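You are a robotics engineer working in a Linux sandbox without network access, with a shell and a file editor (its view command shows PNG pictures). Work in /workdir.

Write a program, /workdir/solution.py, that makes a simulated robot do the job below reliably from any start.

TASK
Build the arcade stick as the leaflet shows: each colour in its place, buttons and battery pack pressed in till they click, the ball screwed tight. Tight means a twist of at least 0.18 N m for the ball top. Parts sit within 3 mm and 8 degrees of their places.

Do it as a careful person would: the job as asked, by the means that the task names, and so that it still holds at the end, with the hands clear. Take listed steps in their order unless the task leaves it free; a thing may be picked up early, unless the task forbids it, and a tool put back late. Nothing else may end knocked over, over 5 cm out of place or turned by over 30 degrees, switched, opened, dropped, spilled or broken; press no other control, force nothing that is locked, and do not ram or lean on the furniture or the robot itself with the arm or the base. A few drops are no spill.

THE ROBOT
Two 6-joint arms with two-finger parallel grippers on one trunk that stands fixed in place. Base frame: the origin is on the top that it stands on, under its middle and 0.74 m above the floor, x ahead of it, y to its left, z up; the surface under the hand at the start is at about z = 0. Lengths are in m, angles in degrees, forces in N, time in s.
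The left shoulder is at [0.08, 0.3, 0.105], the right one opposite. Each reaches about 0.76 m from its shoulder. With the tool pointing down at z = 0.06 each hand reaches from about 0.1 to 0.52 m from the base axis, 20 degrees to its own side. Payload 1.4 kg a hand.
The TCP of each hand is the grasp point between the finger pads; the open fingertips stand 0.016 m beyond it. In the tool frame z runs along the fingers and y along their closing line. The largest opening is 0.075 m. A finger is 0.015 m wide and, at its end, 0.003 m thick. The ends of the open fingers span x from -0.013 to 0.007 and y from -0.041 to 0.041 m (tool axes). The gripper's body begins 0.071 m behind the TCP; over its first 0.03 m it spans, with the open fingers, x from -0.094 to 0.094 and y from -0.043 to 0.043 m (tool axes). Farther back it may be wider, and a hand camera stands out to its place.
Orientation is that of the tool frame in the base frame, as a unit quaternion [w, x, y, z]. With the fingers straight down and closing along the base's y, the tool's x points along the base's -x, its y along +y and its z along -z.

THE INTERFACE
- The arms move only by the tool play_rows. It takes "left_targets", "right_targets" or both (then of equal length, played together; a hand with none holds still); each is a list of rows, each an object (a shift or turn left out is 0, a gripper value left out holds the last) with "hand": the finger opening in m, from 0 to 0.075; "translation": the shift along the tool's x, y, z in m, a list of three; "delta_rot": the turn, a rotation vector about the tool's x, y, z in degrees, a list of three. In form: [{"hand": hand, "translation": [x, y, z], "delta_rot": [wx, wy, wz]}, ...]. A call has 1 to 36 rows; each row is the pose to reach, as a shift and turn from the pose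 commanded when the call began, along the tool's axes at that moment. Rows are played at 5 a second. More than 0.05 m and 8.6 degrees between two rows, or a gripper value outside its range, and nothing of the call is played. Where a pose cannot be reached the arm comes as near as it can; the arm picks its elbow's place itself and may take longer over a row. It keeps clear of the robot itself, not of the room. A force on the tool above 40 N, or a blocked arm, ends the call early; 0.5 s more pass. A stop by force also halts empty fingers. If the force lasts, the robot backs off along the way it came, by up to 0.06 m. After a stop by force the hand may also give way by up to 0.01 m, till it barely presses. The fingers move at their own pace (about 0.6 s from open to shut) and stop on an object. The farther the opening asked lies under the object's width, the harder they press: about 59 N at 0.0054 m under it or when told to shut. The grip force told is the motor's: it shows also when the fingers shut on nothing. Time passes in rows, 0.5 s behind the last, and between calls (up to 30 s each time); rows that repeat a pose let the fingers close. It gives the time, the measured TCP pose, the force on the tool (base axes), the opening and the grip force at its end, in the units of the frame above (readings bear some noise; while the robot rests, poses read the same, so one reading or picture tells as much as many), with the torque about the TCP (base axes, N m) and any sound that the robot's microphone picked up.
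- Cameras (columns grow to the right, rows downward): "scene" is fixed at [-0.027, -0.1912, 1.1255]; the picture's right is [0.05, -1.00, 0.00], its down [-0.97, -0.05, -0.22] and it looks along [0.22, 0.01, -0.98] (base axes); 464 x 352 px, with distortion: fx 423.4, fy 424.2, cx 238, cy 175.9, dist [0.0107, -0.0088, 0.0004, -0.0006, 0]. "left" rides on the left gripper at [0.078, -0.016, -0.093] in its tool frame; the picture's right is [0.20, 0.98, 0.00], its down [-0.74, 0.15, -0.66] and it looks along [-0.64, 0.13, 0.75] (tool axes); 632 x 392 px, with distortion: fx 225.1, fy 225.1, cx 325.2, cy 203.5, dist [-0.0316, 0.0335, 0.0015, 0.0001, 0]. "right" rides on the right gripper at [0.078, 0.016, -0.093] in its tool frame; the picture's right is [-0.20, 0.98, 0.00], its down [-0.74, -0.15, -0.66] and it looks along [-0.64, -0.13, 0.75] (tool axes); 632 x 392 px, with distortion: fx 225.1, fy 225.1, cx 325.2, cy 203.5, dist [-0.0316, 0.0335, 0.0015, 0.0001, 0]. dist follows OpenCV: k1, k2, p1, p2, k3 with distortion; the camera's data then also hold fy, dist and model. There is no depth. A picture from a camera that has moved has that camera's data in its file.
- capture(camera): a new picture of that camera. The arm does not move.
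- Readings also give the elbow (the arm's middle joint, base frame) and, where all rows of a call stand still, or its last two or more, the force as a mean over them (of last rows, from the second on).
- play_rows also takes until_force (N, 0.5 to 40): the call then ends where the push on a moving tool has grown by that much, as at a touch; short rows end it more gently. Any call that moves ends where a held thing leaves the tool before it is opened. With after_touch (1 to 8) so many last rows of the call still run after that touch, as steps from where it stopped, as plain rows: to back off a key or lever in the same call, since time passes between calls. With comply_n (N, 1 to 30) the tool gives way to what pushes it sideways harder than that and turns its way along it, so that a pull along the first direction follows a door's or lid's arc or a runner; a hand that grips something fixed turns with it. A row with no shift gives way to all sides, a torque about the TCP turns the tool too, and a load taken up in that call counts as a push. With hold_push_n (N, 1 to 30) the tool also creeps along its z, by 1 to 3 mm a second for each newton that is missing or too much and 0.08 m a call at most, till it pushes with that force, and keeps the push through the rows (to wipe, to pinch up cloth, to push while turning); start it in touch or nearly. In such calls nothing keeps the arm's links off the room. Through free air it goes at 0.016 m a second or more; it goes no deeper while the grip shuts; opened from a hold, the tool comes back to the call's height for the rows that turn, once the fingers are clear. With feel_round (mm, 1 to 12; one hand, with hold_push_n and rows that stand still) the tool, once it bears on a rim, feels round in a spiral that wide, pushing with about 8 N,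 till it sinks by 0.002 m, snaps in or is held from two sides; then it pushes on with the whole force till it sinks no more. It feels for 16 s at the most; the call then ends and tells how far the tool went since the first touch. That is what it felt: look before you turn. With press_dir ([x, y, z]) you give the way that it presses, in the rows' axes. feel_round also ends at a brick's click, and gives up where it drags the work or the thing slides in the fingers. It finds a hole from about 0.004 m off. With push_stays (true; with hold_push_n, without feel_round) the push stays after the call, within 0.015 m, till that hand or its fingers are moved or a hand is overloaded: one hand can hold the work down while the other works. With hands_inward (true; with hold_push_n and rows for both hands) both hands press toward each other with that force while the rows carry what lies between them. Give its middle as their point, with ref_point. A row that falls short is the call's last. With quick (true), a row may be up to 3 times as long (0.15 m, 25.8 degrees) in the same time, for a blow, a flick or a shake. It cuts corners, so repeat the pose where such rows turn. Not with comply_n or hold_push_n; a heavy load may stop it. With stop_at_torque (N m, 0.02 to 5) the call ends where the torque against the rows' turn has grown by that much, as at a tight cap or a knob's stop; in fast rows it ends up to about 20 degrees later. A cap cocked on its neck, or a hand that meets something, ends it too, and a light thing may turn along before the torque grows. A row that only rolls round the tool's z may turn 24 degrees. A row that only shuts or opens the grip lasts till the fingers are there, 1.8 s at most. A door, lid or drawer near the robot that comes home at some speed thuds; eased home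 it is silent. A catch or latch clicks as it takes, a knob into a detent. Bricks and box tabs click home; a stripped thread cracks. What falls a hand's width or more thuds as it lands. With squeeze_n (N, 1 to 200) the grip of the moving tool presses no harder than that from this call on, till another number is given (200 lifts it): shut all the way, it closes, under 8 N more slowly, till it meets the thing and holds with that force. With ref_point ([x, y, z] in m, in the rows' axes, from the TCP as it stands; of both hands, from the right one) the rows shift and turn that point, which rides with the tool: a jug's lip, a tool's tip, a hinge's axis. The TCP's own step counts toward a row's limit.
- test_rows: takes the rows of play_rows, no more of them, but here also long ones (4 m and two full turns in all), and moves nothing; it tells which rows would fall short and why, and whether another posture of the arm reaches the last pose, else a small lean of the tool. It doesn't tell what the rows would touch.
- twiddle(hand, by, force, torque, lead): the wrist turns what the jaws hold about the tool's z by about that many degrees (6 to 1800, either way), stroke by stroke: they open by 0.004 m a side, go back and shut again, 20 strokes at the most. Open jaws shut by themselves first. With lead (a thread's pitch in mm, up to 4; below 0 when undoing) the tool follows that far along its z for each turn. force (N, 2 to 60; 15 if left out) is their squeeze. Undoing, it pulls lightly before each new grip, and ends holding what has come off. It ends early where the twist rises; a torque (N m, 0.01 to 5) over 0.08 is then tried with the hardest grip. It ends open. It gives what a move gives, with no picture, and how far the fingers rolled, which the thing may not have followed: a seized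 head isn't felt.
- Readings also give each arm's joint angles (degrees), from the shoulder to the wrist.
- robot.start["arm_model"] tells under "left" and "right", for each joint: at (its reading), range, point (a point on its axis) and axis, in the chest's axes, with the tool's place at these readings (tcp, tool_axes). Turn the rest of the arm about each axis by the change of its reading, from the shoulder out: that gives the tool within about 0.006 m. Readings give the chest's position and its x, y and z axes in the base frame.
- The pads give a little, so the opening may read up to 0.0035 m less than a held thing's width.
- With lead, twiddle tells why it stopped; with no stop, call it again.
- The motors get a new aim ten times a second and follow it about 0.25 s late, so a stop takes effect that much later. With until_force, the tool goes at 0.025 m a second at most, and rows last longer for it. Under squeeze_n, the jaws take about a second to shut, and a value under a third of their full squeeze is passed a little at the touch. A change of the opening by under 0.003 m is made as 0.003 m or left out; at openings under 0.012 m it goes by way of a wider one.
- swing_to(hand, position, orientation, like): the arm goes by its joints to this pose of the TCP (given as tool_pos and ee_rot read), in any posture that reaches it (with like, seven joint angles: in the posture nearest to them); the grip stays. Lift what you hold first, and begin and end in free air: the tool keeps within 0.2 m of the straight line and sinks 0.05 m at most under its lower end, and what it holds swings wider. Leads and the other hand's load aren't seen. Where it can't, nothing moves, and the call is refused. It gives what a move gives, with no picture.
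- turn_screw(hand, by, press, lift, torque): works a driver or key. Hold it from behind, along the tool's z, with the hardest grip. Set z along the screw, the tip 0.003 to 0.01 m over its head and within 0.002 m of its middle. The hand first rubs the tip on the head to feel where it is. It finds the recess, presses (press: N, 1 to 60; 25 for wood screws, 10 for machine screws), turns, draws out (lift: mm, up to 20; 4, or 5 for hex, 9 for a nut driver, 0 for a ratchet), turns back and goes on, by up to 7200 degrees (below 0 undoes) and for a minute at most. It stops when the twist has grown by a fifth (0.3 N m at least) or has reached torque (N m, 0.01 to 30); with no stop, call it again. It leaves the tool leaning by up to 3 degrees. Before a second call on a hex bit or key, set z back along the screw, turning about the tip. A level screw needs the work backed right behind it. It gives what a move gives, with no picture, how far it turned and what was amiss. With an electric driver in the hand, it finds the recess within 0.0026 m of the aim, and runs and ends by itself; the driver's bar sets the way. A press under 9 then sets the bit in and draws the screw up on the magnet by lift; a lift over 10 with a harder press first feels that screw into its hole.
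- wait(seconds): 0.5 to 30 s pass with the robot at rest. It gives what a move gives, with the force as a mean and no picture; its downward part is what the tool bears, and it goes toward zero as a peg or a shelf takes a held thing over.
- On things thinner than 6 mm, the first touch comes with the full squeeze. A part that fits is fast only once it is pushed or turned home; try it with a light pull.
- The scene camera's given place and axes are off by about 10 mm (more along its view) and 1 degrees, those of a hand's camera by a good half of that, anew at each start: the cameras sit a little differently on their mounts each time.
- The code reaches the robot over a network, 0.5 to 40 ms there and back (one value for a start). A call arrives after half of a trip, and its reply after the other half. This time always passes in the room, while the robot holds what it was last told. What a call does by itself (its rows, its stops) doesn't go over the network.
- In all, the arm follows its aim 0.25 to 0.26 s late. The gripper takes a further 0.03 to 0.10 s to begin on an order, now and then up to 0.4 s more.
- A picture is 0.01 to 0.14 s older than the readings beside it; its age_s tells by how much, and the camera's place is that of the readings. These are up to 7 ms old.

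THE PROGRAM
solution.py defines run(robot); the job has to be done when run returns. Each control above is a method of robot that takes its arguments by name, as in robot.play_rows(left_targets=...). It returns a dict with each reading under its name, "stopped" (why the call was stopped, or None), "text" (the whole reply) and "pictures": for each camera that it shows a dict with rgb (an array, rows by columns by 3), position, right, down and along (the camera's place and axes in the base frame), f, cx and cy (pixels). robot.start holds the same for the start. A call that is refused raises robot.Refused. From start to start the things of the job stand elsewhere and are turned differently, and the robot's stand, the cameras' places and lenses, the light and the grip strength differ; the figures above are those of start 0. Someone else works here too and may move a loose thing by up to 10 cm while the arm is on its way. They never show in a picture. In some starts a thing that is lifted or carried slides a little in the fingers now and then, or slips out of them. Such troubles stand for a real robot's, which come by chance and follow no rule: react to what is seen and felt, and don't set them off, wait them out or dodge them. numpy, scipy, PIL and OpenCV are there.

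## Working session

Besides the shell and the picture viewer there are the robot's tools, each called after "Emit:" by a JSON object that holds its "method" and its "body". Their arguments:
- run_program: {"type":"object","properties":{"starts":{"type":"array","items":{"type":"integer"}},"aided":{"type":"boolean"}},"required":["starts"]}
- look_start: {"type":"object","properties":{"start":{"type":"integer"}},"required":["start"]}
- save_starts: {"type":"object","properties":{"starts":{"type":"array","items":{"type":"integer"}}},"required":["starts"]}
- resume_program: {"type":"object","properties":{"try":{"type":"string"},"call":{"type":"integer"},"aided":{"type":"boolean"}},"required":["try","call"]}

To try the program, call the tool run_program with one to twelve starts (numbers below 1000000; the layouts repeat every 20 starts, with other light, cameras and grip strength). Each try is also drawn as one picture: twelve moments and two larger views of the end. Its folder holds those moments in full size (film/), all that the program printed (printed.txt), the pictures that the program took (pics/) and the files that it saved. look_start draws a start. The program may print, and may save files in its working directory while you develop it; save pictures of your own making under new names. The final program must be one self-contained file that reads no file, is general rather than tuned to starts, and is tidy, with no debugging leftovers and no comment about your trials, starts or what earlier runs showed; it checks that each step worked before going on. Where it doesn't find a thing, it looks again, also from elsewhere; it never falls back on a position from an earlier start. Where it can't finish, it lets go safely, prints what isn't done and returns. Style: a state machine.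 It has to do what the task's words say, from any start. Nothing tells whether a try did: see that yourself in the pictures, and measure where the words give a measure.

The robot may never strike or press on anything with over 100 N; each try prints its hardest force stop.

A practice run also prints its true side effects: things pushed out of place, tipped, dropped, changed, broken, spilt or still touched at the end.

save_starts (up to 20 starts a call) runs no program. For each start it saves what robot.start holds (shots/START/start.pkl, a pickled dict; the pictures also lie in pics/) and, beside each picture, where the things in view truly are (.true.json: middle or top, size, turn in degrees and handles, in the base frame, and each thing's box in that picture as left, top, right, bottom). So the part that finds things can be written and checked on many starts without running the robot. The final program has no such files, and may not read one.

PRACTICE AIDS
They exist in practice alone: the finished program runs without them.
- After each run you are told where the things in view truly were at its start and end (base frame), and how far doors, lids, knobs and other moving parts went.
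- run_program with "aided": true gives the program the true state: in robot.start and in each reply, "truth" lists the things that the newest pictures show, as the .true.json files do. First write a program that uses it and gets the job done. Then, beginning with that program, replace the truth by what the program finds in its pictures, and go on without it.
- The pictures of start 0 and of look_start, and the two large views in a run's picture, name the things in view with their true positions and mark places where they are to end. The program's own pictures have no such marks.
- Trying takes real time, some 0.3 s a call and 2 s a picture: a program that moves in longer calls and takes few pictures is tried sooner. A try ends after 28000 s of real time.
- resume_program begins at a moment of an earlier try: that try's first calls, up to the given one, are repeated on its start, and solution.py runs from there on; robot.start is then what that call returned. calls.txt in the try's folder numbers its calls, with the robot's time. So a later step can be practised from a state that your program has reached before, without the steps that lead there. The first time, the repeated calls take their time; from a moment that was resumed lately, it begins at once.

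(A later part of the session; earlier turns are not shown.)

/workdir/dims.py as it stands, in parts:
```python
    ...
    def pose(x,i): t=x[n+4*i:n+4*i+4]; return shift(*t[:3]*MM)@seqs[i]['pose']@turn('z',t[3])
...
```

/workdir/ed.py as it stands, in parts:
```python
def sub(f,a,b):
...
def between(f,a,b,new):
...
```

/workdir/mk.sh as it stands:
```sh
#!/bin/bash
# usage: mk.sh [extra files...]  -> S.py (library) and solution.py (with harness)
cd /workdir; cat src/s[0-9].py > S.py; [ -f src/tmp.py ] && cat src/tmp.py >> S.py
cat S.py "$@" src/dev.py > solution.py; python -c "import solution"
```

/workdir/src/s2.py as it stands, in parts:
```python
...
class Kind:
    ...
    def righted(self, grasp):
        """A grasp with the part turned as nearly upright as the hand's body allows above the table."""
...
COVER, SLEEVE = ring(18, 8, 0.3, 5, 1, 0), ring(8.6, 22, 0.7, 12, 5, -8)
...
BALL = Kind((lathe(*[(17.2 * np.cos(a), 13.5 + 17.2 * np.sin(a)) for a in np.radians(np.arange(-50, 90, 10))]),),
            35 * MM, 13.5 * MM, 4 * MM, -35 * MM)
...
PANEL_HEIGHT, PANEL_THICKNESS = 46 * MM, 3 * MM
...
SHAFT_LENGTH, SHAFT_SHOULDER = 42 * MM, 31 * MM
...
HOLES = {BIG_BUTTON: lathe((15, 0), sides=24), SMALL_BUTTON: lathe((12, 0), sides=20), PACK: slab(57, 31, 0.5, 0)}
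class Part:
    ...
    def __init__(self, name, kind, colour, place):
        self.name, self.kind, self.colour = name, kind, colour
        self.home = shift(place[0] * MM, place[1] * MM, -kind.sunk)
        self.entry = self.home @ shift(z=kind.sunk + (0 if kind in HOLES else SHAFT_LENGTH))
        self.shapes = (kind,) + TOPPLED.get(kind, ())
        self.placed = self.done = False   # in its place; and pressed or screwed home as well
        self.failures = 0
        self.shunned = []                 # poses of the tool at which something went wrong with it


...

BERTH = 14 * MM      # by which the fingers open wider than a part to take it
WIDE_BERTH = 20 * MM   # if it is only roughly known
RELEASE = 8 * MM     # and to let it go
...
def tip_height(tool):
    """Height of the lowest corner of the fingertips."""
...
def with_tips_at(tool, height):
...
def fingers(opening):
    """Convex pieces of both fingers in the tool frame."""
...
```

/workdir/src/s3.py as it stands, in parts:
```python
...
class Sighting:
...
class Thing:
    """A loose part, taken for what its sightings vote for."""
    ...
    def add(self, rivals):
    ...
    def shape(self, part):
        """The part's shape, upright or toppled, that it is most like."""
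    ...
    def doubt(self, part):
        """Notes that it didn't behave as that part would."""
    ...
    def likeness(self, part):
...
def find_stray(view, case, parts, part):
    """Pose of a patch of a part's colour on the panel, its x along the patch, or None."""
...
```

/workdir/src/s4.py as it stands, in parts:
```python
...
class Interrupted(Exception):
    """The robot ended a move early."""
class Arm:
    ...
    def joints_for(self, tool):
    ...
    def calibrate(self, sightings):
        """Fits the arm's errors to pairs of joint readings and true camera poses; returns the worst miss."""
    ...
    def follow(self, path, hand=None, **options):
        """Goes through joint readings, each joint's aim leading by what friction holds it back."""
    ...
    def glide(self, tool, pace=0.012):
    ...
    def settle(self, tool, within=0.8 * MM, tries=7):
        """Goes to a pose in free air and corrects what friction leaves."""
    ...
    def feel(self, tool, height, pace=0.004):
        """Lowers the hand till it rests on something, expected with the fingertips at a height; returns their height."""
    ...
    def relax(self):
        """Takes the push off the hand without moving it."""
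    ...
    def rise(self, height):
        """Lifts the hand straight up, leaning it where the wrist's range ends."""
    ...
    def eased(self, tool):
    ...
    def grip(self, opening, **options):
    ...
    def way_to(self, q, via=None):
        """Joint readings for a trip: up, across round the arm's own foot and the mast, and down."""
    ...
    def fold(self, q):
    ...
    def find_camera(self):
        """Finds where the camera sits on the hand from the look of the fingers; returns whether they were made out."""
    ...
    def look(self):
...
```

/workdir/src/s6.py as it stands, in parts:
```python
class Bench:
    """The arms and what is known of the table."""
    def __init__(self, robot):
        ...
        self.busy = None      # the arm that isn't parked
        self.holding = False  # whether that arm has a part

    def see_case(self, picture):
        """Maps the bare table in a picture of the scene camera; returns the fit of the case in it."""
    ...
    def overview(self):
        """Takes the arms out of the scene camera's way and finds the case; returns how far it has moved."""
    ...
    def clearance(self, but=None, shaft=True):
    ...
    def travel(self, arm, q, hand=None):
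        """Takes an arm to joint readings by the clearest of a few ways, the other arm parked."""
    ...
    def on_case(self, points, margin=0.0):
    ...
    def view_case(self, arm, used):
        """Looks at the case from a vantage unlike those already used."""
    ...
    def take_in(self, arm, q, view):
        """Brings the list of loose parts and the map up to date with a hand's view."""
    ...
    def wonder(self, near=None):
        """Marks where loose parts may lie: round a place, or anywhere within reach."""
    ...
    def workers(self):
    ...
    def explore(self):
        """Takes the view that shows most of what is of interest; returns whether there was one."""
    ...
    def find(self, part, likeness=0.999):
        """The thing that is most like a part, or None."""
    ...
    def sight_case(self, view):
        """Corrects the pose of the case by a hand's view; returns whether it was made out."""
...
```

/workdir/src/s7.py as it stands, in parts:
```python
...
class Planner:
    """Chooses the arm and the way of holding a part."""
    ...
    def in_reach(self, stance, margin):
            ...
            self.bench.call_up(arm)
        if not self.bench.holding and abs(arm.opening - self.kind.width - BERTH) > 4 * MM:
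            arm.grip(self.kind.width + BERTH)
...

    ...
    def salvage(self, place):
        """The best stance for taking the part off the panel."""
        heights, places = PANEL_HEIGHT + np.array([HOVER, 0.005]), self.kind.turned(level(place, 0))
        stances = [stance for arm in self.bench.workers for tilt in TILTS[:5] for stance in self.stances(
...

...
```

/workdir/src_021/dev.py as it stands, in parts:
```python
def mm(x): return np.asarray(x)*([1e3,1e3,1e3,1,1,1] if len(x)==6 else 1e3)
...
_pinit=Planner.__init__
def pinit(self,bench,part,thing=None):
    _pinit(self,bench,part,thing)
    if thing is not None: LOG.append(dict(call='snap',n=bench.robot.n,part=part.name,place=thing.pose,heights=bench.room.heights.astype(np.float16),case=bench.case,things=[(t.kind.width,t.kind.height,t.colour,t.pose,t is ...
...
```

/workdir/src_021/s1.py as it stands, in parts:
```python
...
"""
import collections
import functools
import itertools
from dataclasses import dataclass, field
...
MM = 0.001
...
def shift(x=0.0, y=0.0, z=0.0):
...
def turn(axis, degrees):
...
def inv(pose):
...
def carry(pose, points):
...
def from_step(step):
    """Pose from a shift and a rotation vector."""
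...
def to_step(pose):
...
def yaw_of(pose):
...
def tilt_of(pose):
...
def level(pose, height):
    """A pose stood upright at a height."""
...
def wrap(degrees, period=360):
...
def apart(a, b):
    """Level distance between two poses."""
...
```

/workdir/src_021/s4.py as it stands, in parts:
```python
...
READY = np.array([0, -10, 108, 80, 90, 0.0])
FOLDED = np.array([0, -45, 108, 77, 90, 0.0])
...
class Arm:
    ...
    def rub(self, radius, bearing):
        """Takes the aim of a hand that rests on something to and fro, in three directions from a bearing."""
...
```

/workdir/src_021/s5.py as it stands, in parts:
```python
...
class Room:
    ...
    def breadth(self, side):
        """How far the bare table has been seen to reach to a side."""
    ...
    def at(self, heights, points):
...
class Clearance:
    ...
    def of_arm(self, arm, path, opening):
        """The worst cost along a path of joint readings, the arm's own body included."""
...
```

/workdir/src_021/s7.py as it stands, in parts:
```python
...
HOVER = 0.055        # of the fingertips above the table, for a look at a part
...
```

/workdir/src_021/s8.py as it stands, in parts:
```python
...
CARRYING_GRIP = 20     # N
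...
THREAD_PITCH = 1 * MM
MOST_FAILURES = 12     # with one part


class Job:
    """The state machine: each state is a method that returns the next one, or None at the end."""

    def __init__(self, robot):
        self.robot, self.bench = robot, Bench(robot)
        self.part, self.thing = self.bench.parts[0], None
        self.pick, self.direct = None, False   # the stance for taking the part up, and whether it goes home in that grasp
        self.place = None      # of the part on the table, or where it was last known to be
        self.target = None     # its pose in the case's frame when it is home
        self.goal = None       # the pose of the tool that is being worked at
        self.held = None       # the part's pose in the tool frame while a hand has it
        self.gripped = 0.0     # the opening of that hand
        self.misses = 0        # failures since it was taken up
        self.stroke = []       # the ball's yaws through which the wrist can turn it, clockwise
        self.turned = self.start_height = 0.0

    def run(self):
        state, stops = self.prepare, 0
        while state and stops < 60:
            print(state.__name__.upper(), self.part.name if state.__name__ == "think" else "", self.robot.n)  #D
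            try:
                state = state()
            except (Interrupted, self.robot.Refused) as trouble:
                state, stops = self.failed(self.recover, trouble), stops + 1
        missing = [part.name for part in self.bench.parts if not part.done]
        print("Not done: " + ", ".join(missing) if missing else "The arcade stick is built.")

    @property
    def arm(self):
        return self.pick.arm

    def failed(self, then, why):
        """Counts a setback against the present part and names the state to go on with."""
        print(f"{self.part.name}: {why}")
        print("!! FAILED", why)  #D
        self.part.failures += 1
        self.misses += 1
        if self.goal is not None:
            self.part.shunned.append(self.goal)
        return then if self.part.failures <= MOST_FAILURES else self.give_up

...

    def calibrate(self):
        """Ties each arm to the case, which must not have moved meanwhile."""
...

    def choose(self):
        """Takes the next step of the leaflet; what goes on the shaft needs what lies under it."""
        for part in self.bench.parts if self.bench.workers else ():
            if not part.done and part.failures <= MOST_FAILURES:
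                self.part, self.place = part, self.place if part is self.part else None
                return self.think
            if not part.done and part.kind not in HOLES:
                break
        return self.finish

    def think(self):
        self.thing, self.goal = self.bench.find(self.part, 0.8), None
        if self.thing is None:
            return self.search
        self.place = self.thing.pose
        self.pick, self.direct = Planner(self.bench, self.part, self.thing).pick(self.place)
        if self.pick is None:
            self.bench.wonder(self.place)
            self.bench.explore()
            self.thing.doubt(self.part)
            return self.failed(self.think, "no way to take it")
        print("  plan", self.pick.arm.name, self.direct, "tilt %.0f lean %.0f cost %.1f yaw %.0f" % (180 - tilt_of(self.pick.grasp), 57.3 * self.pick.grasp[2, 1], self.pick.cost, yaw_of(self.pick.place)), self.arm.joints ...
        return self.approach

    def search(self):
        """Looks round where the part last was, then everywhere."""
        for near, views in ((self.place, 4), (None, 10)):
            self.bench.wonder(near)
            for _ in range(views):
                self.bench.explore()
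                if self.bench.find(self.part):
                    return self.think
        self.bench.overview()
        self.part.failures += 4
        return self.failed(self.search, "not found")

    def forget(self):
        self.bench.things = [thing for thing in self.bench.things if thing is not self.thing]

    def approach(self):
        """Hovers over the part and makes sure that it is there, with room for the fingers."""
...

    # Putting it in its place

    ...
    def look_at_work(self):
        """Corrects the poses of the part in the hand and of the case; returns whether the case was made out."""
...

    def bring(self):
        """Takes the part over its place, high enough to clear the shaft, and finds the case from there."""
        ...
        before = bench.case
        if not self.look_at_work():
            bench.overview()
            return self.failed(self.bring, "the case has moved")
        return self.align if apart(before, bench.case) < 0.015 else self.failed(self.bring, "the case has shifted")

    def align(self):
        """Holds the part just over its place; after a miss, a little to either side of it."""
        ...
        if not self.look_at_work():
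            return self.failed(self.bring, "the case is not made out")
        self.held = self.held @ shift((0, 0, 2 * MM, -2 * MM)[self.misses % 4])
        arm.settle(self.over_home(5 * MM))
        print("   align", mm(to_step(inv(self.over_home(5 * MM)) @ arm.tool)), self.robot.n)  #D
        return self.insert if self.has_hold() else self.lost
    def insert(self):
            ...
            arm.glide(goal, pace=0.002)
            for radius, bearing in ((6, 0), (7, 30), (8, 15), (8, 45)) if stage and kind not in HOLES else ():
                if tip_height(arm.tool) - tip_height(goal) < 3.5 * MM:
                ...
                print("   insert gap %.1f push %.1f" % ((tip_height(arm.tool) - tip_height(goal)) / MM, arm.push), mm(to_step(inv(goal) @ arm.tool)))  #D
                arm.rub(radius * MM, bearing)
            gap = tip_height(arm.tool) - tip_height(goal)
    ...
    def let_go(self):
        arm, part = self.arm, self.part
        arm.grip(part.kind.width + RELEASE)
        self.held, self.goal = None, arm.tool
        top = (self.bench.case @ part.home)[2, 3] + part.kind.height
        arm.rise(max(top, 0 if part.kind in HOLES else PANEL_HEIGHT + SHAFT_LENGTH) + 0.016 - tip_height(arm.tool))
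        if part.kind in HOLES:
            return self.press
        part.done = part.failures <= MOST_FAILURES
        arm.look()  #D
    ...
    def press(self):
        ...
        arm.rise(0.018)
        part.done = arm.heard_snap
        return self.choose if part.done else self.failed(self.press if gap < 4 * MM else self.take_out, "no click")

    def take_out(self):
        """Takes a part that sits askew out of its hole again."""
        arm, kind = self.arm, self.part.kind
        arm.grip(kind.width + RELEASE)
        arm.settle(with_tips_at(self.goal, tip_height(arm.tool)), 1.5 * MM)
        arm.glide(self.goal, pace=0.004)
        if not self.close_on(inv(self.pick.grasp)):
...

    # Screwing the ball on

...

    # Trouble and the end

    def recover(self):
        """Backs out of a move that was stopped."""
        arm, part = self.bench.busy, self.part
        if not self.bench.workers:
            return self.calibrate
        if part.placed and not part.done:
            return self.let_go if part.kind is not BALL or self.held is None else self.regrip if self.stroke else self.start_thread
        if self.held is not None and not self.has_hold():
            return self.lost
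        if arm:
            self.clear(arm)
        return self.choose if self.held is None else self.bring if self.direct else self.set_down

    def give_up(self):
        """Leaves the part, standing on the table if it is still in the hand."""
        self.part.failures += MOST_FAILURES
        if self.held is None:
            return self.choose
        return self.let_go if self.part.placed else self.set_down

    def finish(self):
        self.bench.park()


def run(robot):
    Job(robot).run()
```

```bash
cd /workdir && cat ed.py && cat > /tmp/e1.py <<'EOF'
from ed import *
sub('s6','''        self.holding = False  # whether that arm has a part
''','''        self.held = None      # the pose of a part in that arm's tool frame
''')
sub('s7','if not self.bench.holding and','if self.bench.held is None and')
sub('s2','''        self.failures = 0
        self.shunned = []  ''','''        self.failures, self.abandoned = 0, False
        self.shunned = []  ''')
sub('s2','''
BERTH = 14 * MM      # by which''','''# Heights above its home at which a part may come to rest on the shaft.
CATCHES = {COVER: (SHAFT_SHOULDER, 0), SLEEVE: (SHAFT_SHOULDER + SLEEVE.sunk, 0), BALL: (3 * MM,)}

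BERTH = 14 * MM      # by which''')
between('s8','class Job:','    def calibrate(self):','''class Job:
    """The state machine: each state is a method that returns the next one, or None at the end."""

    def __init__(self, robot):
        self.robot, self.bench = robot, Bench(robot)
        self.part, self.thing = self.bench.parts[0], None
        self.pick, self.direct = None, False   # the stance for taking the part up, and whether it goes home in that grasp
        self.place = None      # of the part on the table, or where it was last known to be
        self.target = None     # its pose in the case's frame when it is home
        self.goal = None       # the pose of the tool that is being worked at
        self.gripped = 0.0     # the opening of the hand that has it
        self.misses = 0        # failures since it was taken up
        self.stroke = []       # the ball's yaws through which the wrist can turn it, clockwise
        self.turned = self.start_height = 0.0

    def run(self):
        state, stops = self.prepare, 0
        while state and (stops < MOST_STOPS or self.held is not None):
            print(state.__name__.upper(), self.part.name if state.__name__ == "think" else "", self.robot.n)  #D
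            try:
                state = state()
            except (Interrupted, self.robot.Refused) as trouble:
                state, stops = self.failed(self.recover, trouble), stops + 1
        missing = [part.name for part in self.bench.parts if not part.done]
        print("Not done: " + ", ".join(missing) if missing else "The arcade stick is built.")

    @property
    def arm(self):
        return self.pick.arm

    @property
    def held(self):
        return self.bench.held

    @held.setter
    def held(self, pose):
        self.bench.held = pose

    def failed(self, then, why):
        """Counts a setback against the present part and names the state to go on with."""
        part = self.part
        print(f"{part.name}: {why}")
        print("!! FAILED", why)  #D
        part.failures += 1
        self.misses += 1
        if self.goal is not None:
            part.shunned.append(self.goal)
        if part.failures >= 3:
            self.bench.upset.add(part.colour)
        return self.give_up if part.abandoned or part.failures > MOST_FAILURES else then

    # Getting to know the table

    def prepare(self):
        bench = self.bench
        bench.see_case(self.robot.start["pictures"]["scene"])
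        for arm in bench.arms:
            arm.follow(arm.way_to(READY))
            arm.fold(FOLDED)
            arm.find_camera()
        bench.overview()
        for arm in bench.arms:
            arm.elbow_room = max(arm.elbow_room, bench.room.breadth(arm.side) - 0.3 - 0.08)
        print("elbow room", [arm.elbow_room for arm in bench.arms])  #D
        bench.wonder()
        return self.calibrate

''')
sub('s8','''MOST_FAILURES = 12     # with one part
''','''MOST_FAILURES = 16     # with one part
MOST_STOPS = 60        # moves ended early, in all
''')
between('s8','    def choose(self):','    # Putting it in its place','''    def choose(self):
        """Takes the next step of the leaflet; what goes on the shaft needs what lies under it."""
        for part in self.bench.parts if self.bench.workers else ():
            if not part.done and not part.abandoned:
                self.part, self.place = part, self.place if part is self.part else None
                return self.think
            if not part.done and part.kind not in HOLES:
                break
        return self.finish

    def think(self):
        self.thing, self.goal, self.target = self.bench.find(self.part, 0.8), None, None
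        if self.thing is None:
            return self.search
        self.place = self.thing.pose
        self.pick, self.direct = Planner(self.bench, self.part, self.thing.shape(self.part), self.thing).pick(self.place)
        if self.pick is None:
            self.bench.wonder(self.place)
            self.bench.explore()
            self.thing.doubt(self.part)
            return self.failed(self.think, "no way to take it")
        print("  plan", self.pick.arm.name, self.direct, "tumble %.0f tilt %.0f lean %.0f cost %.1f yaw %.0f" % (self.pick.kind.tumble, 57.3 * np.arcsin(self.pick.grasp[0, 2]), 57.3 * self.pick.grasp[2, 1], self.pick.cost, yaw_of(self.pick.place)), self.arm.joints_for(self.pick.poses[1]).round(), mm(self.place[:2, 3]))  #D
        return self.approach

    def search(self):
        """Looks round where the part last was, then everywhere."""
        for near, views in ((self.place, 4), (None, 10)):
            self.bench.wonder(near)
            for _ in range(views):
                self.bench.explore()
                if self.bench.find(self.part):
                    return self.think
        self.bench.overview()
        self.part.failures += 4
        return self.failed(self.inspect, "not found")

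    def forget(self):
        self.bench.things = [thing for thing in self.bench.things if thing is not self.thing]

    def locate(self, view, place, span):
        return self.bench.locate(view, self.pick.kind, self.part.colour, place, span)

    def approach(self):
        """Hovers over the part and makes sure that it is there, with room for the fingers."""
        bench, arm, pick, thing = self.bench, self.arm, self.pick, self.thing
        self.goal = pick.poses[0]
        bench.travel(arm, arm.joints_for(self.goal), pick.kind.width + BERTH)
        view = arm.look()
        bench.take_in(arm, arm.q, view)
        if thing not in bench.things or thing.likeness(self.part) < 1:
            thing.doubt(self.part)
            return self.failed(self.think, "not where it was")
        turned = abs(wrap(yaw_of(thing.pose) - yaw_of(pick.place), pick.kind.symmetry))
        if thing.shape(self.part) is not pick.kind or turned > 14 or apart(thing.pose, pick.place) > 0.016:
            self.goal = None
            return self.failed(self.think, "it lies otherwise")
        place = self.locate(view, pick.place, 14 * MM)
        if place is None:
            self.forget()
            return self.failed(self.think, "not made out")
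        self.place = thing.pose = place
        lowest = arm.joints_for(with_tips_at(place @ pick.grasp, 0))
        if bench.clearance(but=thing).of_arm(arm, [lowest], arm.opening) > pick.cost + 40:
            return self.failed(self.think, "something is in the way")
        return self.straddle

    def straddle(self):
        """Lowers the open fingers round the part till they touch the table, which tells its height."""
        arm, grasp, kind = self.arm, self.pick.grasp, self.pick.kind
        slant = arm.opening / 2 * abs(grasp[2, 1])
        arm.glide(with_tips_at(self.place @ grasp, kind.height + slant + 8 * MM))
        view = arm.look()
        place = self.locate(view, self.place, 6 * MM)
        if place is None:
            self.thing.doubt(self.part)
            return self.failed(self.retreat, "gone from under the hand")
        arm.settle(with_tips_at(place @ grasp, kind.height + slant + 8 * MM), 1.8 * MM)
        table = arm.feel(place @ grasp, slant) - slant
        print("   table %.1f push %.1f" % (table / MM, arm.push))  #D
        if table > 12 * MM:
            self.thing.doubt(self.part)
            return self.failed(self.retreat, "the fingers met something")
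        to_eye = view.pose[:3, 3] - place[:3, 3] - [0, 0, kind.height / 2]
        self.place = shift(*to_eye * table / to_eye[2]) @ place
        return self.take

    def take(self):
        arm, grasp, kind = self.arm, self.pick.grasp, self.pick.kind
        arm.settle(self.place @ grasp, 1.2 * MM)
        place = self.locate(arm.look(), self.place, 4 * MM)
        if place is None:
            self.thing.doubt(self.part)
            return self.failed(self.retreat, "gone from between the fingers")
        arm.settle(place @ grasp, 2.5 * MM)
        miss = to_step(grasp @ inv(arm.tool) @ place)
        print("   take", mm(miss))  #D
        if not self.close_on(from_step(miss * [1, 0, 1, 0, 1, 0]), kind.width - 4 * MM, kind.width + (4 if kind.tumble else 1.5) * MM):
            self.thing.doubt(self.part)
            return self.failed(self.retreat, "not the width of the part")
        self.forget()
        arm.rise(HOVER - kind.tips)
        return self.bring if self.direct else self.set_down

    def close_on(self, offset, narrowest, widest):
        """Grips the part, which is off the planned grasp by an offset; returns whether the opening bears that out."""
        arm, before = self.arm, self.arm.opening
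        arm.grip(0, squeeze_n=CARRYING_GRIP)
        print("   opening %.1f" % (arm.opening / MM))  #D
        if narrowest < arm.opening < widest:
            self.held, self.gripped, self.misses, arm.heard_snap = inv(self.pick.grasp) @ offset, arm.opening, 0, False
        else:
            arm.grip(before)
        return self.held is not None

    def has_hold(self):
        return self.arm.opening > (self.gripped - 2 * MM if self.direct else self.gripped / 2)

    def clear(self, arm):
        """Lifts a hand clear of the loose parts and, over the case, of the shaft."""
        height = 0.11 if self.bench.on_case(arm.tool[None, :3, 3], 0.01)[0] else HOVER
        if height > tip_height(arm.tool) + 5 * MM:
            arm.rise(height - tip_height(arm.tool))

    def retreat(self):
        self.clear(self.arm)
        return self.think

    def set_down(self):
        """Puts the part on the table, as nearly upright as can be, to be taken up anew."""
        bench, arm, part, kind = self.bench, self.arm, self.part, self.pick.kind
        self.target = None
        if not self.has_hold():
            return self.lost
        grasp = kind.righted(inv(self.held))
        rest = Planner(bench, part, kind).rest(arm, grasp)
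        if rest is None and self.pick.place[2, 3] > 0:
            return self.failed(self.give_up, "no room to set it down")
        self.goal, tips = (rest.poses[0], tip_height(grasp)) if rest else (self.pick.poses[0], tip_height(inv(self.held)))
        print("  rest", rest and (round(rest.cost, 1), mm(rest.place[:2, 3]), "tilt %.0f" % (57.3 * np.arcsin(grasp[0, 2])), arm.joints_for(self.goal).round()))  #D
        bench.travel(arm, arm.joints_for(self.goal))
        if not self.has_hold():
            return self.lost
        arm.glide(with_tips_at(self.goal, tips + 0.012))
        arm.feel(self.goal, tips, pace=0.002)
        arm.relax()
        self.place, self.held, self.goal = level(arm.tool @ inv(grasp), 0), None, None
        arm.grip(self.gripped + BERTH)
        self.clear(arm)
        if part.colour in bench.upset:
            bench.take_in(arm, arm.q, arm.look())
        else:
            bench.things.append(Thing([Sighting(kind, part.colour, self.place, 0.5, (arm.tool @ arm.mount)[:3, 3])]))
        return self.failed(self.think, "set down for a new grasp")

''')
sub('s8','''        if not self.look_at_work():
            bench.overview()
            return self.failed(self.bring, "the case has moved")
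        return self.align''','''        if not self.look_at_work():
            bench.overview()
            return self.failed(self.bring, "the case has moved")
        if self.has_pivoted():
            return self.failed(self.set_down, "it has pivoted in the fingers")
        return self.align''')
sub('s8','''            return self.failed(self.bring, "the case is not made out")
        self.held = self.held @ shift((0''','''            return self.failed(self.bring, "the case is not made out")
        if self.has_pivoted():
            return self.failed(self.set_down, "it has pivoted in the fingers")
        self.held = self.held @ shift((0''')
sub('s8','''    def bring(self):''','''    def has_pivoted(self):
        return tilt_of(self.held @ self.pick.grasp) > 10

    def bring(self):''')
sub('s8','for radius, bearing in ((6, 0), (7, 30), (8, 15), (8, 45)) if','for radius, bearing, ease in ((6, 0, 4), (7, 30, 0), (8, 15, 4), (8, 45, 2)) if')
sub('s8','arm.rub(radius * MM, bearing)','arm.rub(radius * MM, bearing, ease * MM)')
sub('s8','''        arm.grip(part.kind.width + RELEASE)
        self.held, self.goal = None, arm.tool
''','''        self.held, self.goal = None, arm.tool
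        arm.grip(part.kind.width + RELEASE)
''')
sub('s8','part.done = part.failures <= MOST_FAILURES','part.done = not part.abandoned')
between('s8','        part.done = arm.heard_snap\n','    # Screwing the ball on','''        part.done = arm.heard_snap
        if part.done:
            return self.choose
        if gap < -5 * MM:
            part.placed = False
            return self.failed(self.inspect, "not in its hole")
        return self.failed(self.press if gap < 4 * MM else self.reclaim, "no click")

''')
between('s8','    # Trouble and the end','    def finish(self):','''    # Trouble and the end

    def recover(self):
        """Backs out of a move that was stopped."""
        arm, part = self.bench.busy, self.part
        if not self.bench.workers:
            return self.calibrate
        if part.placed and not part.done:
            return self.let_go if part.kind is not BALL or self.held is None else self.regrip if self.stroke else self.start_thread
        if self.held is not None and not self.has_hold():
            return self.lost
        if arm:
            self.clear(arm)
        return self.choose if self.held is None else self.bring if self.direct else self.set_down

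    def lost(self):
        """Decides where to look for a part that has left the fingers."""
        bench, arm, part = self.bench, self.arm, self.part
        self.held, self.place, self.goal = None, arm.tool, None
        bench.upset.add(part.colour)
        self.clear(arm)
        arm.look()  #D
        if self.target is None or apart(self.place, bench.case @ part.home) > 0.02:
            return self.failed(self.inspect if bench.on_case(self.place[None, :3, 3], 0.03)[0] else self.search, "dropped")
        self.goal, part.placed = bench.case @ self.target @ self.pick.grasp, part.kind in HOLES
        return self.failed(self.press if part.placed else self.reclaim, "dropped over its place")

    def reclaim(self):
        """Feels with the fingers for a part that sits askew in its hole or has fallen onto the shaft."""
        arm, part, kind = self.arm, self.part, self.part.kind
        part.placed = False
        self.bench.upset.add(part.colour)
        arm.grip(kind.width + RELEASE)
        for height in CATCHES.get(kind, (4 * MM,)):
            self.goal = self.bench.case @ shift(z=height) @ self.target @ self.pick.grasp
            arm.settle(with_tips_at(self.goal, tip_height(arm.tool)), 1.5 * MM)
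            arm.glide(self.goal, pace=0.004)
            if self.close_on(np.eye(4), kind.width - 4 * MM, kind.width + 4 * MM):
                part.placed = height == 0
                return self.let_go if part.placed else self.pull_out if kind in HOLES else self.insert
        self.clear(arm)
        return self.failed(self.inspect, "not in its place")

    def pull_out(self):
        self.arm.rise(0.03)
        self.look_at_work()
        return self.set_down

    def inspect(self):
        """Looks for the part on the panel."""
        bench, used = self.bench, []
        arm, self.goal, self.target = bench.busy or bench.workers[0], None, None
        for _ in range(2):
            view = bench.view_case(arm, used)
            used.append(arm.q)
            place = find_stray(view, bench.case, bench.parts, self.part) if view and bench.sight_case(view) else None
            if place is not None:
                self.place = place
                return self.salvage
        return self.search

    def salvage(self):
        """Takes the part off the panel, however it lies."""
        bench, part, kind = self.bench, self.part, self.part.kind
        pick = Planner(bench, part, kind).salvage(self.place)
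        if pick is None:
            return self.failed(self.give_up, "no way to take it off the panel")
        self.pick, self.direct, self.goal, arm = pick, False, pick.poses[0], pick.arm
        print("  salvage", arm.name, round(pick.cost, 1), mm(self.place[:2, 3]))  #D
        bench.travel(arm, arm.joints_for(self.goal), kind.width + WIDE_BERTH)
        view = arm.look()
        place = find_stray(view, bench.case, bench.parts, part) if bench.sight_case(view) else None
        if place is None or apart(place, self.place) > 0.025:
            return self.failed(self.inspect, "not seen on the panel")
        tool, panel = shift(*(place - pick.place)[:2, 3]) @ self.goal, bench.case[2, 3]
        arm.settle(with_tips_at(tool, panel + kind.radius * 2 + 6 * MM), 1.5 * MM)
        arm.glide(with_tips_at(tool, panel + 3 * MM), pace=0.004)
        arm.relax()
        if not self.close_on(shift(z=kind.tips - kind.height / 2), 0.8 * min(kind.width, kind.height), arm.opening - 2 * MM):
            self.clear(arm)
            return self.failed(self.inspect, "missed on the panel")
        self.clear(arm)
        return self.set_down

    def give_up(self):
        """Leaves the part, on the table if it is still in the hand."""
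        again, self.part.abandoned = self.part.abandoned, True
        if self.held is None:
            return self.choose
        return self.let_go if self.part.placed else self.release if again else self.set_down

    def release(self):
        """Lowers the part onto whatever is under the hand, and opens."""
        arm, tips, self.held = self.arm, tip_height(inv(self.held)), None
        under = self.bench.room.at(self.bench.clearance().heights, arm.tool[None, :3, 3])[0]
        with contextlib.suppress(Interrupted):
            arm.feel(arm.tool, min(under + tips, tip_height(arm.tool)))
        arm.grip(self.gripped + RELEASE)
        self.clear(arm)
        return self.choose

''')
sub('s1','import collections\n','import collections\nimport contextlib\n')
sub('s7','''        heights, places = PANEL_HEIGHT + np.array([HOVER, 0.005]), self.kind.turned(level(place, 0))''','''        heights, places = PANEL_HEIGHT + np.array([HOVER, 0.005]), self.kind.turned(level(place, PANEL_HEIGHT))''')
sub('dev','''def pinit(self,bench,part,thing=None):
    _pinit(self,bench,part,thing)''','''def pinit(self,bench,part,kind,thing=None):
    _pinit(self,bench,part,kind,thing)''')
EOF
python /tmp/e1.py 2>&1 | tail -3; PYTHONPATH=/workdir python /tmp/e1.py; ./mk.sh; cat src/x5.py src/x7.py snap.py
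```

```text
def sub(f,a,b):
    f='/workdir/src/'+f+'.py'; s=open(f).read(); assert a in s,(f,a); open(f,'w').write(s.replace(a,b))
def between(f,a,b,new):
    f='/workdir/src/'+f+'.py'; s=open(f).read(); i=s.index(a); j=s.index(b,i+1) if b else len(s); open(f,'w').write(s[:i]+new+s[j:])
def experiment(robot):
    global TIGHT
    job=Job(robot)
    for p in job.bench.parts:
        if p.kind in HOLES and p.name not in('battery pack',): p.failures=99
    job.part=job.bench.parts[8]
    TIGHT=0.8
    job.run()

def experiment(robot):
    """only the parts near a foot"""
    job=Job(robot); choose=job.choose
    def only():
        if not getattr(job,'sifted',0):
            job.sifted=1
            for p in job.bench.parts:
                t=job.bench.find(p,.8)
                if t is not None and min(apart(t.pose,a.foot) for a in job.bench.arms)>.165 or (t is None and p.kind is not BIG_BUTTON): p.done=True
        return choose()
    job.choose=only; job.run()
from dl import *
import sys
def bench_of(r,e):
    b=Bench(FakeRobot(r.st)); b.room.heights=e['heights'].astype(np.float32); b.case=e['case']; me=None
    KS={(round(k.width,4),round(k.height,4)):k for k in (BIG_BUTTON,SMALL_BUTTON,COVER,SLEEVE,PACK,BALL)}
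    for w,h,c,p,isme in e['things']:
        t=Thing([Sighting(KS[round(w,4),round(h,4)],c,p,.5,np.array([0,0,1.]))]); b.things.append(t)
        if isme: me=t
    for p,pl in zip(b.parts,e['placed']): p.placed=pl
    for a,(base,off,mount,er,cal) in zip(b.arms,e['arms']):
        a.base,a.offsets,a.mount,a.elbow_room,a.calibrated=base,off,mount,er,cal
        lk=[x for x in r.looks if x['h']==a.name][3]; v=r.view(lk); hand=v.covered([carry(inv(mount),p) for p in fingers(.015)+[PALM]]); v.hidden=cv2.dilate(np.pad(hand[1:-1,1:-1],1,constant_values=1),disc(20)); a.lens=v
    return b,me,[p for p in b.parts if p.name==e['part']][0]
def gaps(arm,q,opening):
    balls=hand_balls(arm.side,round(opening,3)); out=[]
    shoulder,*_,read=links(arm.side,q)
    for tool in (read,shift(*read[:3, 3] - arm.tool_at(q)[:3, 3]) @ arm.tool_at(q)):
        boxes=[(foot(arm.side),(0,0,-73),(20,86,14),22),(shoulder,(0,0,0),(0,0,0),44),(shoulder,(0,0,130),(15,15,130),15)]
        for frame,middle,half,rounding in boxes:
            beyond=np.abs(carry(inv(frame)@tool,balls[:,:3])/MM-middle)-half
            out.append((np.linalg.norm(np.maximum(beyond,0),axis=1)-rounding-balls[:,3]/MM).min())
    return np.array(out)
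if __name__=='__main__':
    r=Run(int(sys.argv[1]),int(sys.argv[2])); S=[e for e in r.L if e['call']=='snap']; print([(e['n'],e['part']) for e in S]); e=S[int(sys.argv[3])]
    b,me,part=bench_of(r,e); K=part.kind; cl=b.clearance(but=me); arm=b.arms[1]
    print('place',mm(e['place'][:3,3]),'base',mm(arm.base[:3,3]),arm.offsets,'walls',cl.walls,'true',[t['centre'] for t in r.truth.values() if t['name'].startswith(part.colour)])
    res=[]
    for tilt in range(-40,41,10):
      for lean in (0,10,-10,17,-17):
        for yaw in range(0,360,10):
            place=level(e['place'],0)@turn('z',yaw-yaw_of(e['place'])); g=K.grasp(tilt,lean); P=[with_tips_at(place@g,h) for h in (HOVER,0)]; Q=[arm.joints_for(p) for p in P]
            if min(joint_room(q) for q in Q)<2: continue
            U=np.array([arm.underside(q,.048) for q in Q]); wall=max(6000*np.maximum(0,(-s*U[...,1]).max()+.01-br) for s,br in cl.walls)
            c=cl.cost(U).max(); cr=max(arm.crowding(q,.048) for q in Q); G=np.min([gaps(arm,q,.048) for q in Q],0)
            res.append((c+cr,tilt,lean,yaw,wall,c-wall,cr,all(arm.allows(q) for q in Q),G,Q[1]))
    for key in (lambda x:x[0],lambda x:x[0]+3*abs(x[2])):
        res.sort(key=key)
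        for x in res[:8]: print('%.0f tilt %d lean %d yaw %d wall %.0f map %.0f crowd %.0f'%x[:7],x[7],x[8].round(),x[9].round())
        print()
    h=cl.heights; im=cv2.applyColorMap((np.clip(h/.2,0,1)**.5*255).astype('u1'),cv2.COLORMAP_JET)[::-1,::-1][70:,180:320]
    cv2.imwrite('v/a.png',cv2.resize(im,None,fx=5,fy=5,interpolation=cv2.INTER_NEAREST))Traceback (most recent call last):
  File "/tmp/e1.py", line 2, in <module>
    sub('s6','''        self.holding = False  # whether that arm has a part
    ~~~^^^^^^^^^^^^^^^^^^^^^^^^^^^^^^^^^^^^^^^^^^^^^^^^^^^^^^^^^^^^^^^^^^^^
    ''','''        self.held = None      # the pose of a part in that arm's tool frame
    ^^^^^^^^^^^^^^^^^^^^^^^^^^^^^^^^^^^^^^^^^^^^^^^^^^^^^^^^^^^^^^^^^^^^^^^^^^^^^^^^^^
    ''')
    ^^^^
  File "/workdir/ed.py", line 2, in sub
    f='/workdir/src/'+f+'.py'; s=open(f).read(); assert a in s,(f,a); open(f,'w').write(s.replace(a,b))
                                                        ^^^^^^
AssertionError: ('/workdir/src/s6.py', '        self.holding = False  # whether that arm has a part\n')
```

```bash
cd /workdir && grep -n "def reclaim\|def salvage\|def take_out\|MOST_STOPS\|take_out" src/s8.py && cat > src/x8.py <<'EOF'
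def experiment(robot):
    """lets go of each part once on its way, to practise the recovery"""
    job=Job(robot); rng=np.random.default_rng(int(abs(robot.start['left_tool_pos'][0])*1e5)); seen=set(); bring=job.bring
    def bring_():
        part,arm,bench=job.part,job.arm,job.bench
        if part.name in seen or not job.has_hold(): return bring()
        seen.add(part.name); how=rng.choice(list('ABBCCDE') if part.kind in HOLES else list('BBCDE'))
        print('@@ DROP',part.name,how)
        if how=='B':
            rest=Planner(bench,part,part.kind).rest(arm,inv(job.held))
            if rest: bench.travel(arm,arm.eased(shift(z=.07)@rest.poses[0]@turn('y',rng.uniform(-25,25))))
        elif how in 'CDE':
            nxt=bring()
            if nxt.__name__!='align': return nxt
            if how=='D': job.align()
            if how=='C':
                to=carry(bench.case,np.array([rng.uniform(-.12,.12),rng.uniform(-.07,.07),0]))
                d=to[:2]-arm.tool[:2,3]; d*=min(1,.07/np.linalg.norm(d))
                bench.travel(arm,arm.eased(shift(*d,.02)@arm.tool))
        arm.grip(job.gripped+.01); arm.grip(0)
        raise Interrupted('let go on purpose')
    bring_.__name__='bring'; job.bring=bring_; job.run()
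EOF
./mk.sh src/x8.py && echo ok; cat fails.py; cat seg.sh
```

```text
10:MOST_STOPS = 60        # moves ended early, in all
30:        while state and (stops < MOST_STOPS or self.held is not None):
471:    def reclaim(self):
505:    def salvage(self):
ok
import sys,glob,re,itertools
run=int(sys.argv[1])
for d in sorted(glob.glob(f'runs/{run:03d}_start*'),key=lambda d:int(d.split('start')[-1])):
    if len(sys.argv)>2 and d.split('start')[-1] not in sys.argv[2:]: continue
    part='';n='';ev=[]
    for l in open(d+'/out.txt'):
        m=re.match(r'([A-Z_]+) (.*?) ?(\d+)$',l)
        if m:
            n=m[3]
            if m[1]=='THINK': part=m[2].split()[0]
        if l.startswith('!!'): ev.append((part,l[10:].strip()[:48],n))
        elif l.startswith('Trace'): ev.append((part,'TRACEBACK',n))
        elif 'heard' in l and not re.search(r'heard: (snap|click)$',l.strip()): ev.append((part,re.search(r'heard: [^/]*',l)[0].strip(),n))
    out=[]
    for k,g in itertools.groupby(ev,key=lambda e:e[:2]):
        g=list(g); out.append(f'{k[0]}:{k[1]}'+(f' x{len(g)}' if len(g)>1 else '')+f'@{g[0][2]}')
    print(d.split('start')[-1],'|',' | '.join(out))
#!/bin/bash
# seg.sh run start from to : part of out.txt between call numbers
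python - "$@" <<'P'
import sys,re
run,st,a,b=sys.argv[1:5]; a=int(a); b=int(b); n=0
for l in open(f'/workdir/runs/{int(run):03d}_start{st}/out.txt'):
    m=re.match(r'([A-Z_]+) (.*?) ?(\d+)$',l)
    if m: n=int(m[3])
    if a<=n<=b: print(l.rstrip()[:int(sys.argv[5]) if len(sys.argv)>5 else 170])
P
```

Emit:
{"method": "run_program", "body": {"starts": [79,109,44,24], "aided": true}}

```text
start 79: the program ran to its end; ended at 81 s after 67 calls; force stops 0; side effects: none; picture: runs/022_start79/film.png
truly, at the start (base frame, m): arcade stick case middle [0.277, -0.325, 0.044], turned -83.0 degrees; dust cover middle [0.322, -0.111, 0.004], turned -77.0 degrees; lever sleeve middle [0.308, -0.038, 0.011], turned -121.0 degrees; red arcade button middle [0.266, -0.528, 0.014], turned -85.0 degrees; yellow arcade button middle [0.08, -0.152, 0.014], turned -114.0 degrees; green arcade button middle [0.266, -0.644, 0.014], turned -112.0 degrees; blue arcade button middle [0.152, -0.123, 0.014], turned -95.0 degrees; orange arcade button middle [0.134, -0.634, 0.014], turned -70.0 degrees; white arcade button middle [0.239, -0.043, 0.014], turned -121.0 degrees; purple arcade button middle [0.238, -0.115, 0.014], turned -63.0 degrees; small black button middle [0.333, -0.548, 0.014], turned -100.0 degrees; small black button middle [0.334, -0.632, 0.014], turned -93.0 degrees; battery pack middle [0.419, -0.581, 0.016], turned -60.0 degrees; ball top middle [0.393, -0.077, 0.016], turned -121.0 degrees; leaflet middle [0.54, -0.248, 0.133], turned -93.0 degrees; folded white t-shirt middle [0.294, 0.12, 0.031], turned -89.0 degrees
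truly, at the end (base frame, m): arcade stick case middle [0.277, -0.325, 0.044], turned -83.0 degrees; dust cover middle [0.322, -0.111, 0.004], turned -77.0 degrees; lever sleeve middle [0.308, -0.038, 0.011], turned -121.0 degrees; red arcade button middle [0.266, -0.528, 0.014], turned -85.0 degrees; yellow arcade button middle [0.08, -0.152, 0.014], turned -114.0 degrees; green arcade button middle [0.266, -0.644, 0.014], turned -112.0 degrees; blue arcade button middle [0.152, -0.123, 0.014], turned -95.0 degrees; white arcade button middle [0.239, -0.043, 0.014], turned -121.0 degrees; purple arcade button middle [0.238, -0.115, 0.014], turned -63.0 degrees; pink arcade button middle [0.113, -0.424, 0.014], turned -86.0 degrees; small black button middle [0.333, -0.548, 0.014], turned -100.0 degrees; small black button middle [0.334, -0.632, 0.014], turned -93.0 degrees; battery pack middle [0.419, -0.581, 0.016], turned -60.0 degrees; ball top middle [0.393, -0.077, 0.016], turned -121.0 degrees; folded white t-shirt middle [0.294, 0.12, 0.031], turned -89.0 degrees; folded yellow t-shirt middle [0.286, 0.112, 0.01], turned -91.0 degrees
tton, green button, blue button, orange button, white button, purple button, pink button, battery pack, select button, start button, dust cover, sleeve, ball top
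END calls 67 pics 44 real 83 sim 54.3

start 109: the program ran to its end; ended at 502 s after 437 calls; force stops 0; side effects: as red is still touched; picture: runs/022_start109/film.png
truly, at the start (base frame, m): arcade stick case middle [0.21, -0.226, 0.044], turned -91.0 degrees; dust cover middle [0.409, -0.043, 0.004], turned -69.0 degrees; lever sleeve middle [0.352, -0.067, 0.011], turned -104.0 degrees; red arcade button middle [0.246, -0.445, 0.014], turned -68.0 degrees; yellow arcade button middle [0.174, 0.046, 0.014], turned -92.0 degrees; green arcade button middle [0.27, -0.542, 0.014], turned -93.0 degrees; blue arcade button middle [0.136, -0.012, 0.014], turned -87.0 degrees; white arcade button middle [0.245, 0.038, 0.014], turned -99.0 degrees; purple arcade button middle [0.214, -0.031, 0.014], turned -83.0 degrees; small black button middle [0.319, -0.434, 0.014], turned -88.0 degrees; small black button middle [0.354, -0.482, 0.014], turned -71.0 degrees; battery pack middle [0.371, -0.391, 0.016], turned -91.0 degrees; ball top middle [0.467, -0.002, 0.016], turned -86.0 degrees; leaflet middle [0.539, -0.301, 0.133], turned -95.0 degrees; folded white t-shirt middle [0.294, 0.22, 0.031], turned -89.0 degrees; folded yellow t-shirt middle [0.286, 0.212, 0.01], turned -91.0 degrees
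truly, at the end (base frame, m): arcade stick case middle [0.21, -0.226, 0.044], turned -91.0 degrees; dust cover middle [0.409, -0.043, 0.004], turned -69.0 degrees; lever sleeve middle [0.352, -0.067, 0.011], turned -104.0 degrees; red arcade button middle [0.373, -0.295, 0.057], turned 1.0 degrees; yellow arcade button middle [0.174, 0.046, 0.014], turned -92.0 degrees; green arcade button middle [0.27, -0.542, 0.014], turned -93.0 degrees; blue arcade button middle [0.136, -0.012, 0.014], turned -87.0 degrees; white arcade button middle [0.245, 0.038, 0.014], turned -99.0 degrees; purple arcade button middle [0.214, -0.031, 0.014], turned -83.0 degrees; small black button middle [0.319, -0.434, 0.014], turned -88.0 degrees; small black button middle [0.354, -0.482, 0.014], turned -71.0 degrees; battery pack middle [0.371, -0.391, 0.016], turned -91.0 degrees; ball top middle [0.467, -0.002, 0.016], turned -86.0 degrees; leaflet middle [0.539, -0.301, 0.133], turned -95.0 degrees
TypeError: pinit() missing 1 required positional argument: 'kind'
END calls 437 pics 58 real 441 sim 502.1

start 44: the program ran to its end; ended at 170 s after 89 calls; force stops 0; side effects: as red is still touched; picture: runs/022_start44/film.png
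truly, at the start (base frame, m): arcade stick case middle [0.228, -0.334, 0.044], turned -91.0 degrees; dust cover middle [0.361, -0.23, 0.004], turned -88.0 degrees; lever sleeve middle [0.219, -0.066, 0.011], turned -106.0 degrees; red arcade button middle [0.266, -0.53, 0.014], turned -72.0 degrees; yellow arcade button middle [0.067, -0.091, 0.014], turned -58.0 degrees; green arcade button middle [0.249, -0.602, 0.014], turned -89.0 degrees; blue arcade button middle [0.138, -0.109, 0.014], turned -105.0 degrees; orange arcade button middle [0.111, -0.586, 0.014], turned -97.0 degrees; white arcade button middle [0.203, -0.111, 0.014], turned -80.0 degrees; purple arcade button middle [0.266, -0.118, 0.014], turned -103.0 degrees; pink arcade button middle [0.185, -0.559, 0.014], turned -105.0 degrees; small black button middle [0.387, -0.547, 0.014], turned -84.0 degrees; small black button middle [0.365, -0.629, 0.014], turned -61.0 degrees; battery pack middle [0.372, -0.458, 0.016], turned -84.0 degrees; ball top middle [0.398, -0.071, 0.016], turned -96.0 degrees; folded white t-shirt middle [0.294, 0.12, 0.031], turned -89.0 degrees
truly, at the end (base frame, m): arcade stick case middle [0.228, -0.334, 0.044], turned -91.0 degrees; dust cover middle [0.361, -0.23, 0.004], turned -88.0 degrees; lever sleeve middle [0.219, -0.066, 0.011], turned -106.0 degrees; red arcade button middle [0.266, -0.53, 0.057], turned -72.0 degrees; yellow arcade button middle [0.067, -0.091, 0.014], turned -58.0 degrees; green arcade button middle [0.249, -0.602, 0.014], turned -89.0 degrees; blue arcade button middle [0.138, -0.109, 0.014], turned -105.0 degrees; orange arcade button middle [0.111, -0.586, 0.014], turned -97.0 degrees; white arcade button middle [0.203,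 -0.111, 0.014], turned -80.0 degrees; purple arcade button middle [0.266, -0.118, 0.014], turned -103.0 degrees; pink arcade button middle [0.185, -0.559, 0.014], turned -105.0 degrees; small black button middle [0.387, -0.547, 0.014], turned -84.0 degrees; small black button middle [0.365, -0.629, 0.014], turned -61.0 degrees; battery pack middle [0.372, -0.458, 0.016], turned -84.0 degrees; ball top middle [0.398, -0.071, 0.016], turned -96.0 degrees; leaflet middle [0.523, -0.392, 0.133], turned -88.0 degrees
TypeError: pinit() missing 1 required positional argument: 'kind'
END calls 89 pics 23 real 104 sim 169.9

start 24: the program ran to its end; ended at 173 s after 93 calls; force stops 0; side effects: as red is still touched; picture: runs/022_start24/film.png
truly, at the start (base frame, m): arcade stick case middle [0.228, -0.334, 0.044], turned -91.0 degrees; dust cover middle [0.361, -0.23, 0.004], turned -88.0 degrees; lever sleeve middle [0.219, -0.066, 0.011], turned -106.0 degrees; red arcade button middle [0.266, -0.53, 0.014], turned -72.0 degrees; yellow arcade button middle [0.067, -0.091, 0.014], turned -58.0 degrees; green arcade button middle [0.249, -0.602, 0.014], turned -89.0 degrees; blue arcade button middle [0.138, -0.109, 0.014], turned -105.0 degrees; orange arcade button middle [0.111, -0.586, 0.014], turned -97.0 degrees; white arcade button middle [0.203, -0.111, 0.014], turned -80.0 degrees; purple arcade button middle [0.266, -0.118, 0.014], turned -103.0 degrees; pink arcade button middle [0.185, -0.559, 0.014], turned -105.0 degrees; small black button middle [0.387, -0.547, 0.014], turned -84.0 degrees; small black button middle [0.365, -0.629, 0.014], turned -61.0 degrees; battery pack middle [0.372, -0.458, 0.016], turned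 -84.0 degrees; ball top middle [0.398, -0.071, 0.016], turned -96.0 degrees; folded white t-shirt middle [0.294, 0.12, 0.031], turned -89.0 degrees
truly, at the end (base frame, m): arcade stick case middle [0.228, -0.334, 0.044], turned -91.0 degrees; dust cover middle [0.361, -0.23, 0.004], turned -88.0 degrees; lever sleeve middle [0.219, -0.066, 0.011], turned -106.0 degrees; red arcade button middle [0.266, -0.531, 0.059], turned -71.0 degrees; yellow arcade button middle [0.067, -0.091, 0.014], turned -58.0 degrees; green arcade button middle [0.249, -0.602, 0.014], turned -89.0 degrees; blue arcade button middle [0.138, -0.109, 0.014], turned -105.0 degrees; orange arcade button middle [0.111, -0.586, 0.014], turned -97.0 degrees; white arcade button middle [0.203, -0.111, 0.014], turned -80.0 degrees; purple arcade button middle [0.266, -0.118, 0.014], turned -103.0 degrees; pink arcade button middle [0.185, -0.559, 0.014], turned -105.0 degrees; small black button middle [0.387, -0.547, 0.014], turned -84.0 degrees; small black button middle [0.365, -0.629, 0.014], turned -61.0 degrees; battery pack middle [0.372, -0.458, 0.016], turned -84.0 degrees; ball top middle [0.398, -0.071, 0.016], turned -96.0 degrees; leaflet middle [0.523, -0.392, 0.133], turned -88.0 degrees
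TypeError: pinit() missing 1 required positional argument: 'kind'
END calls 93 pics 25 real 111 sim 172.6
```

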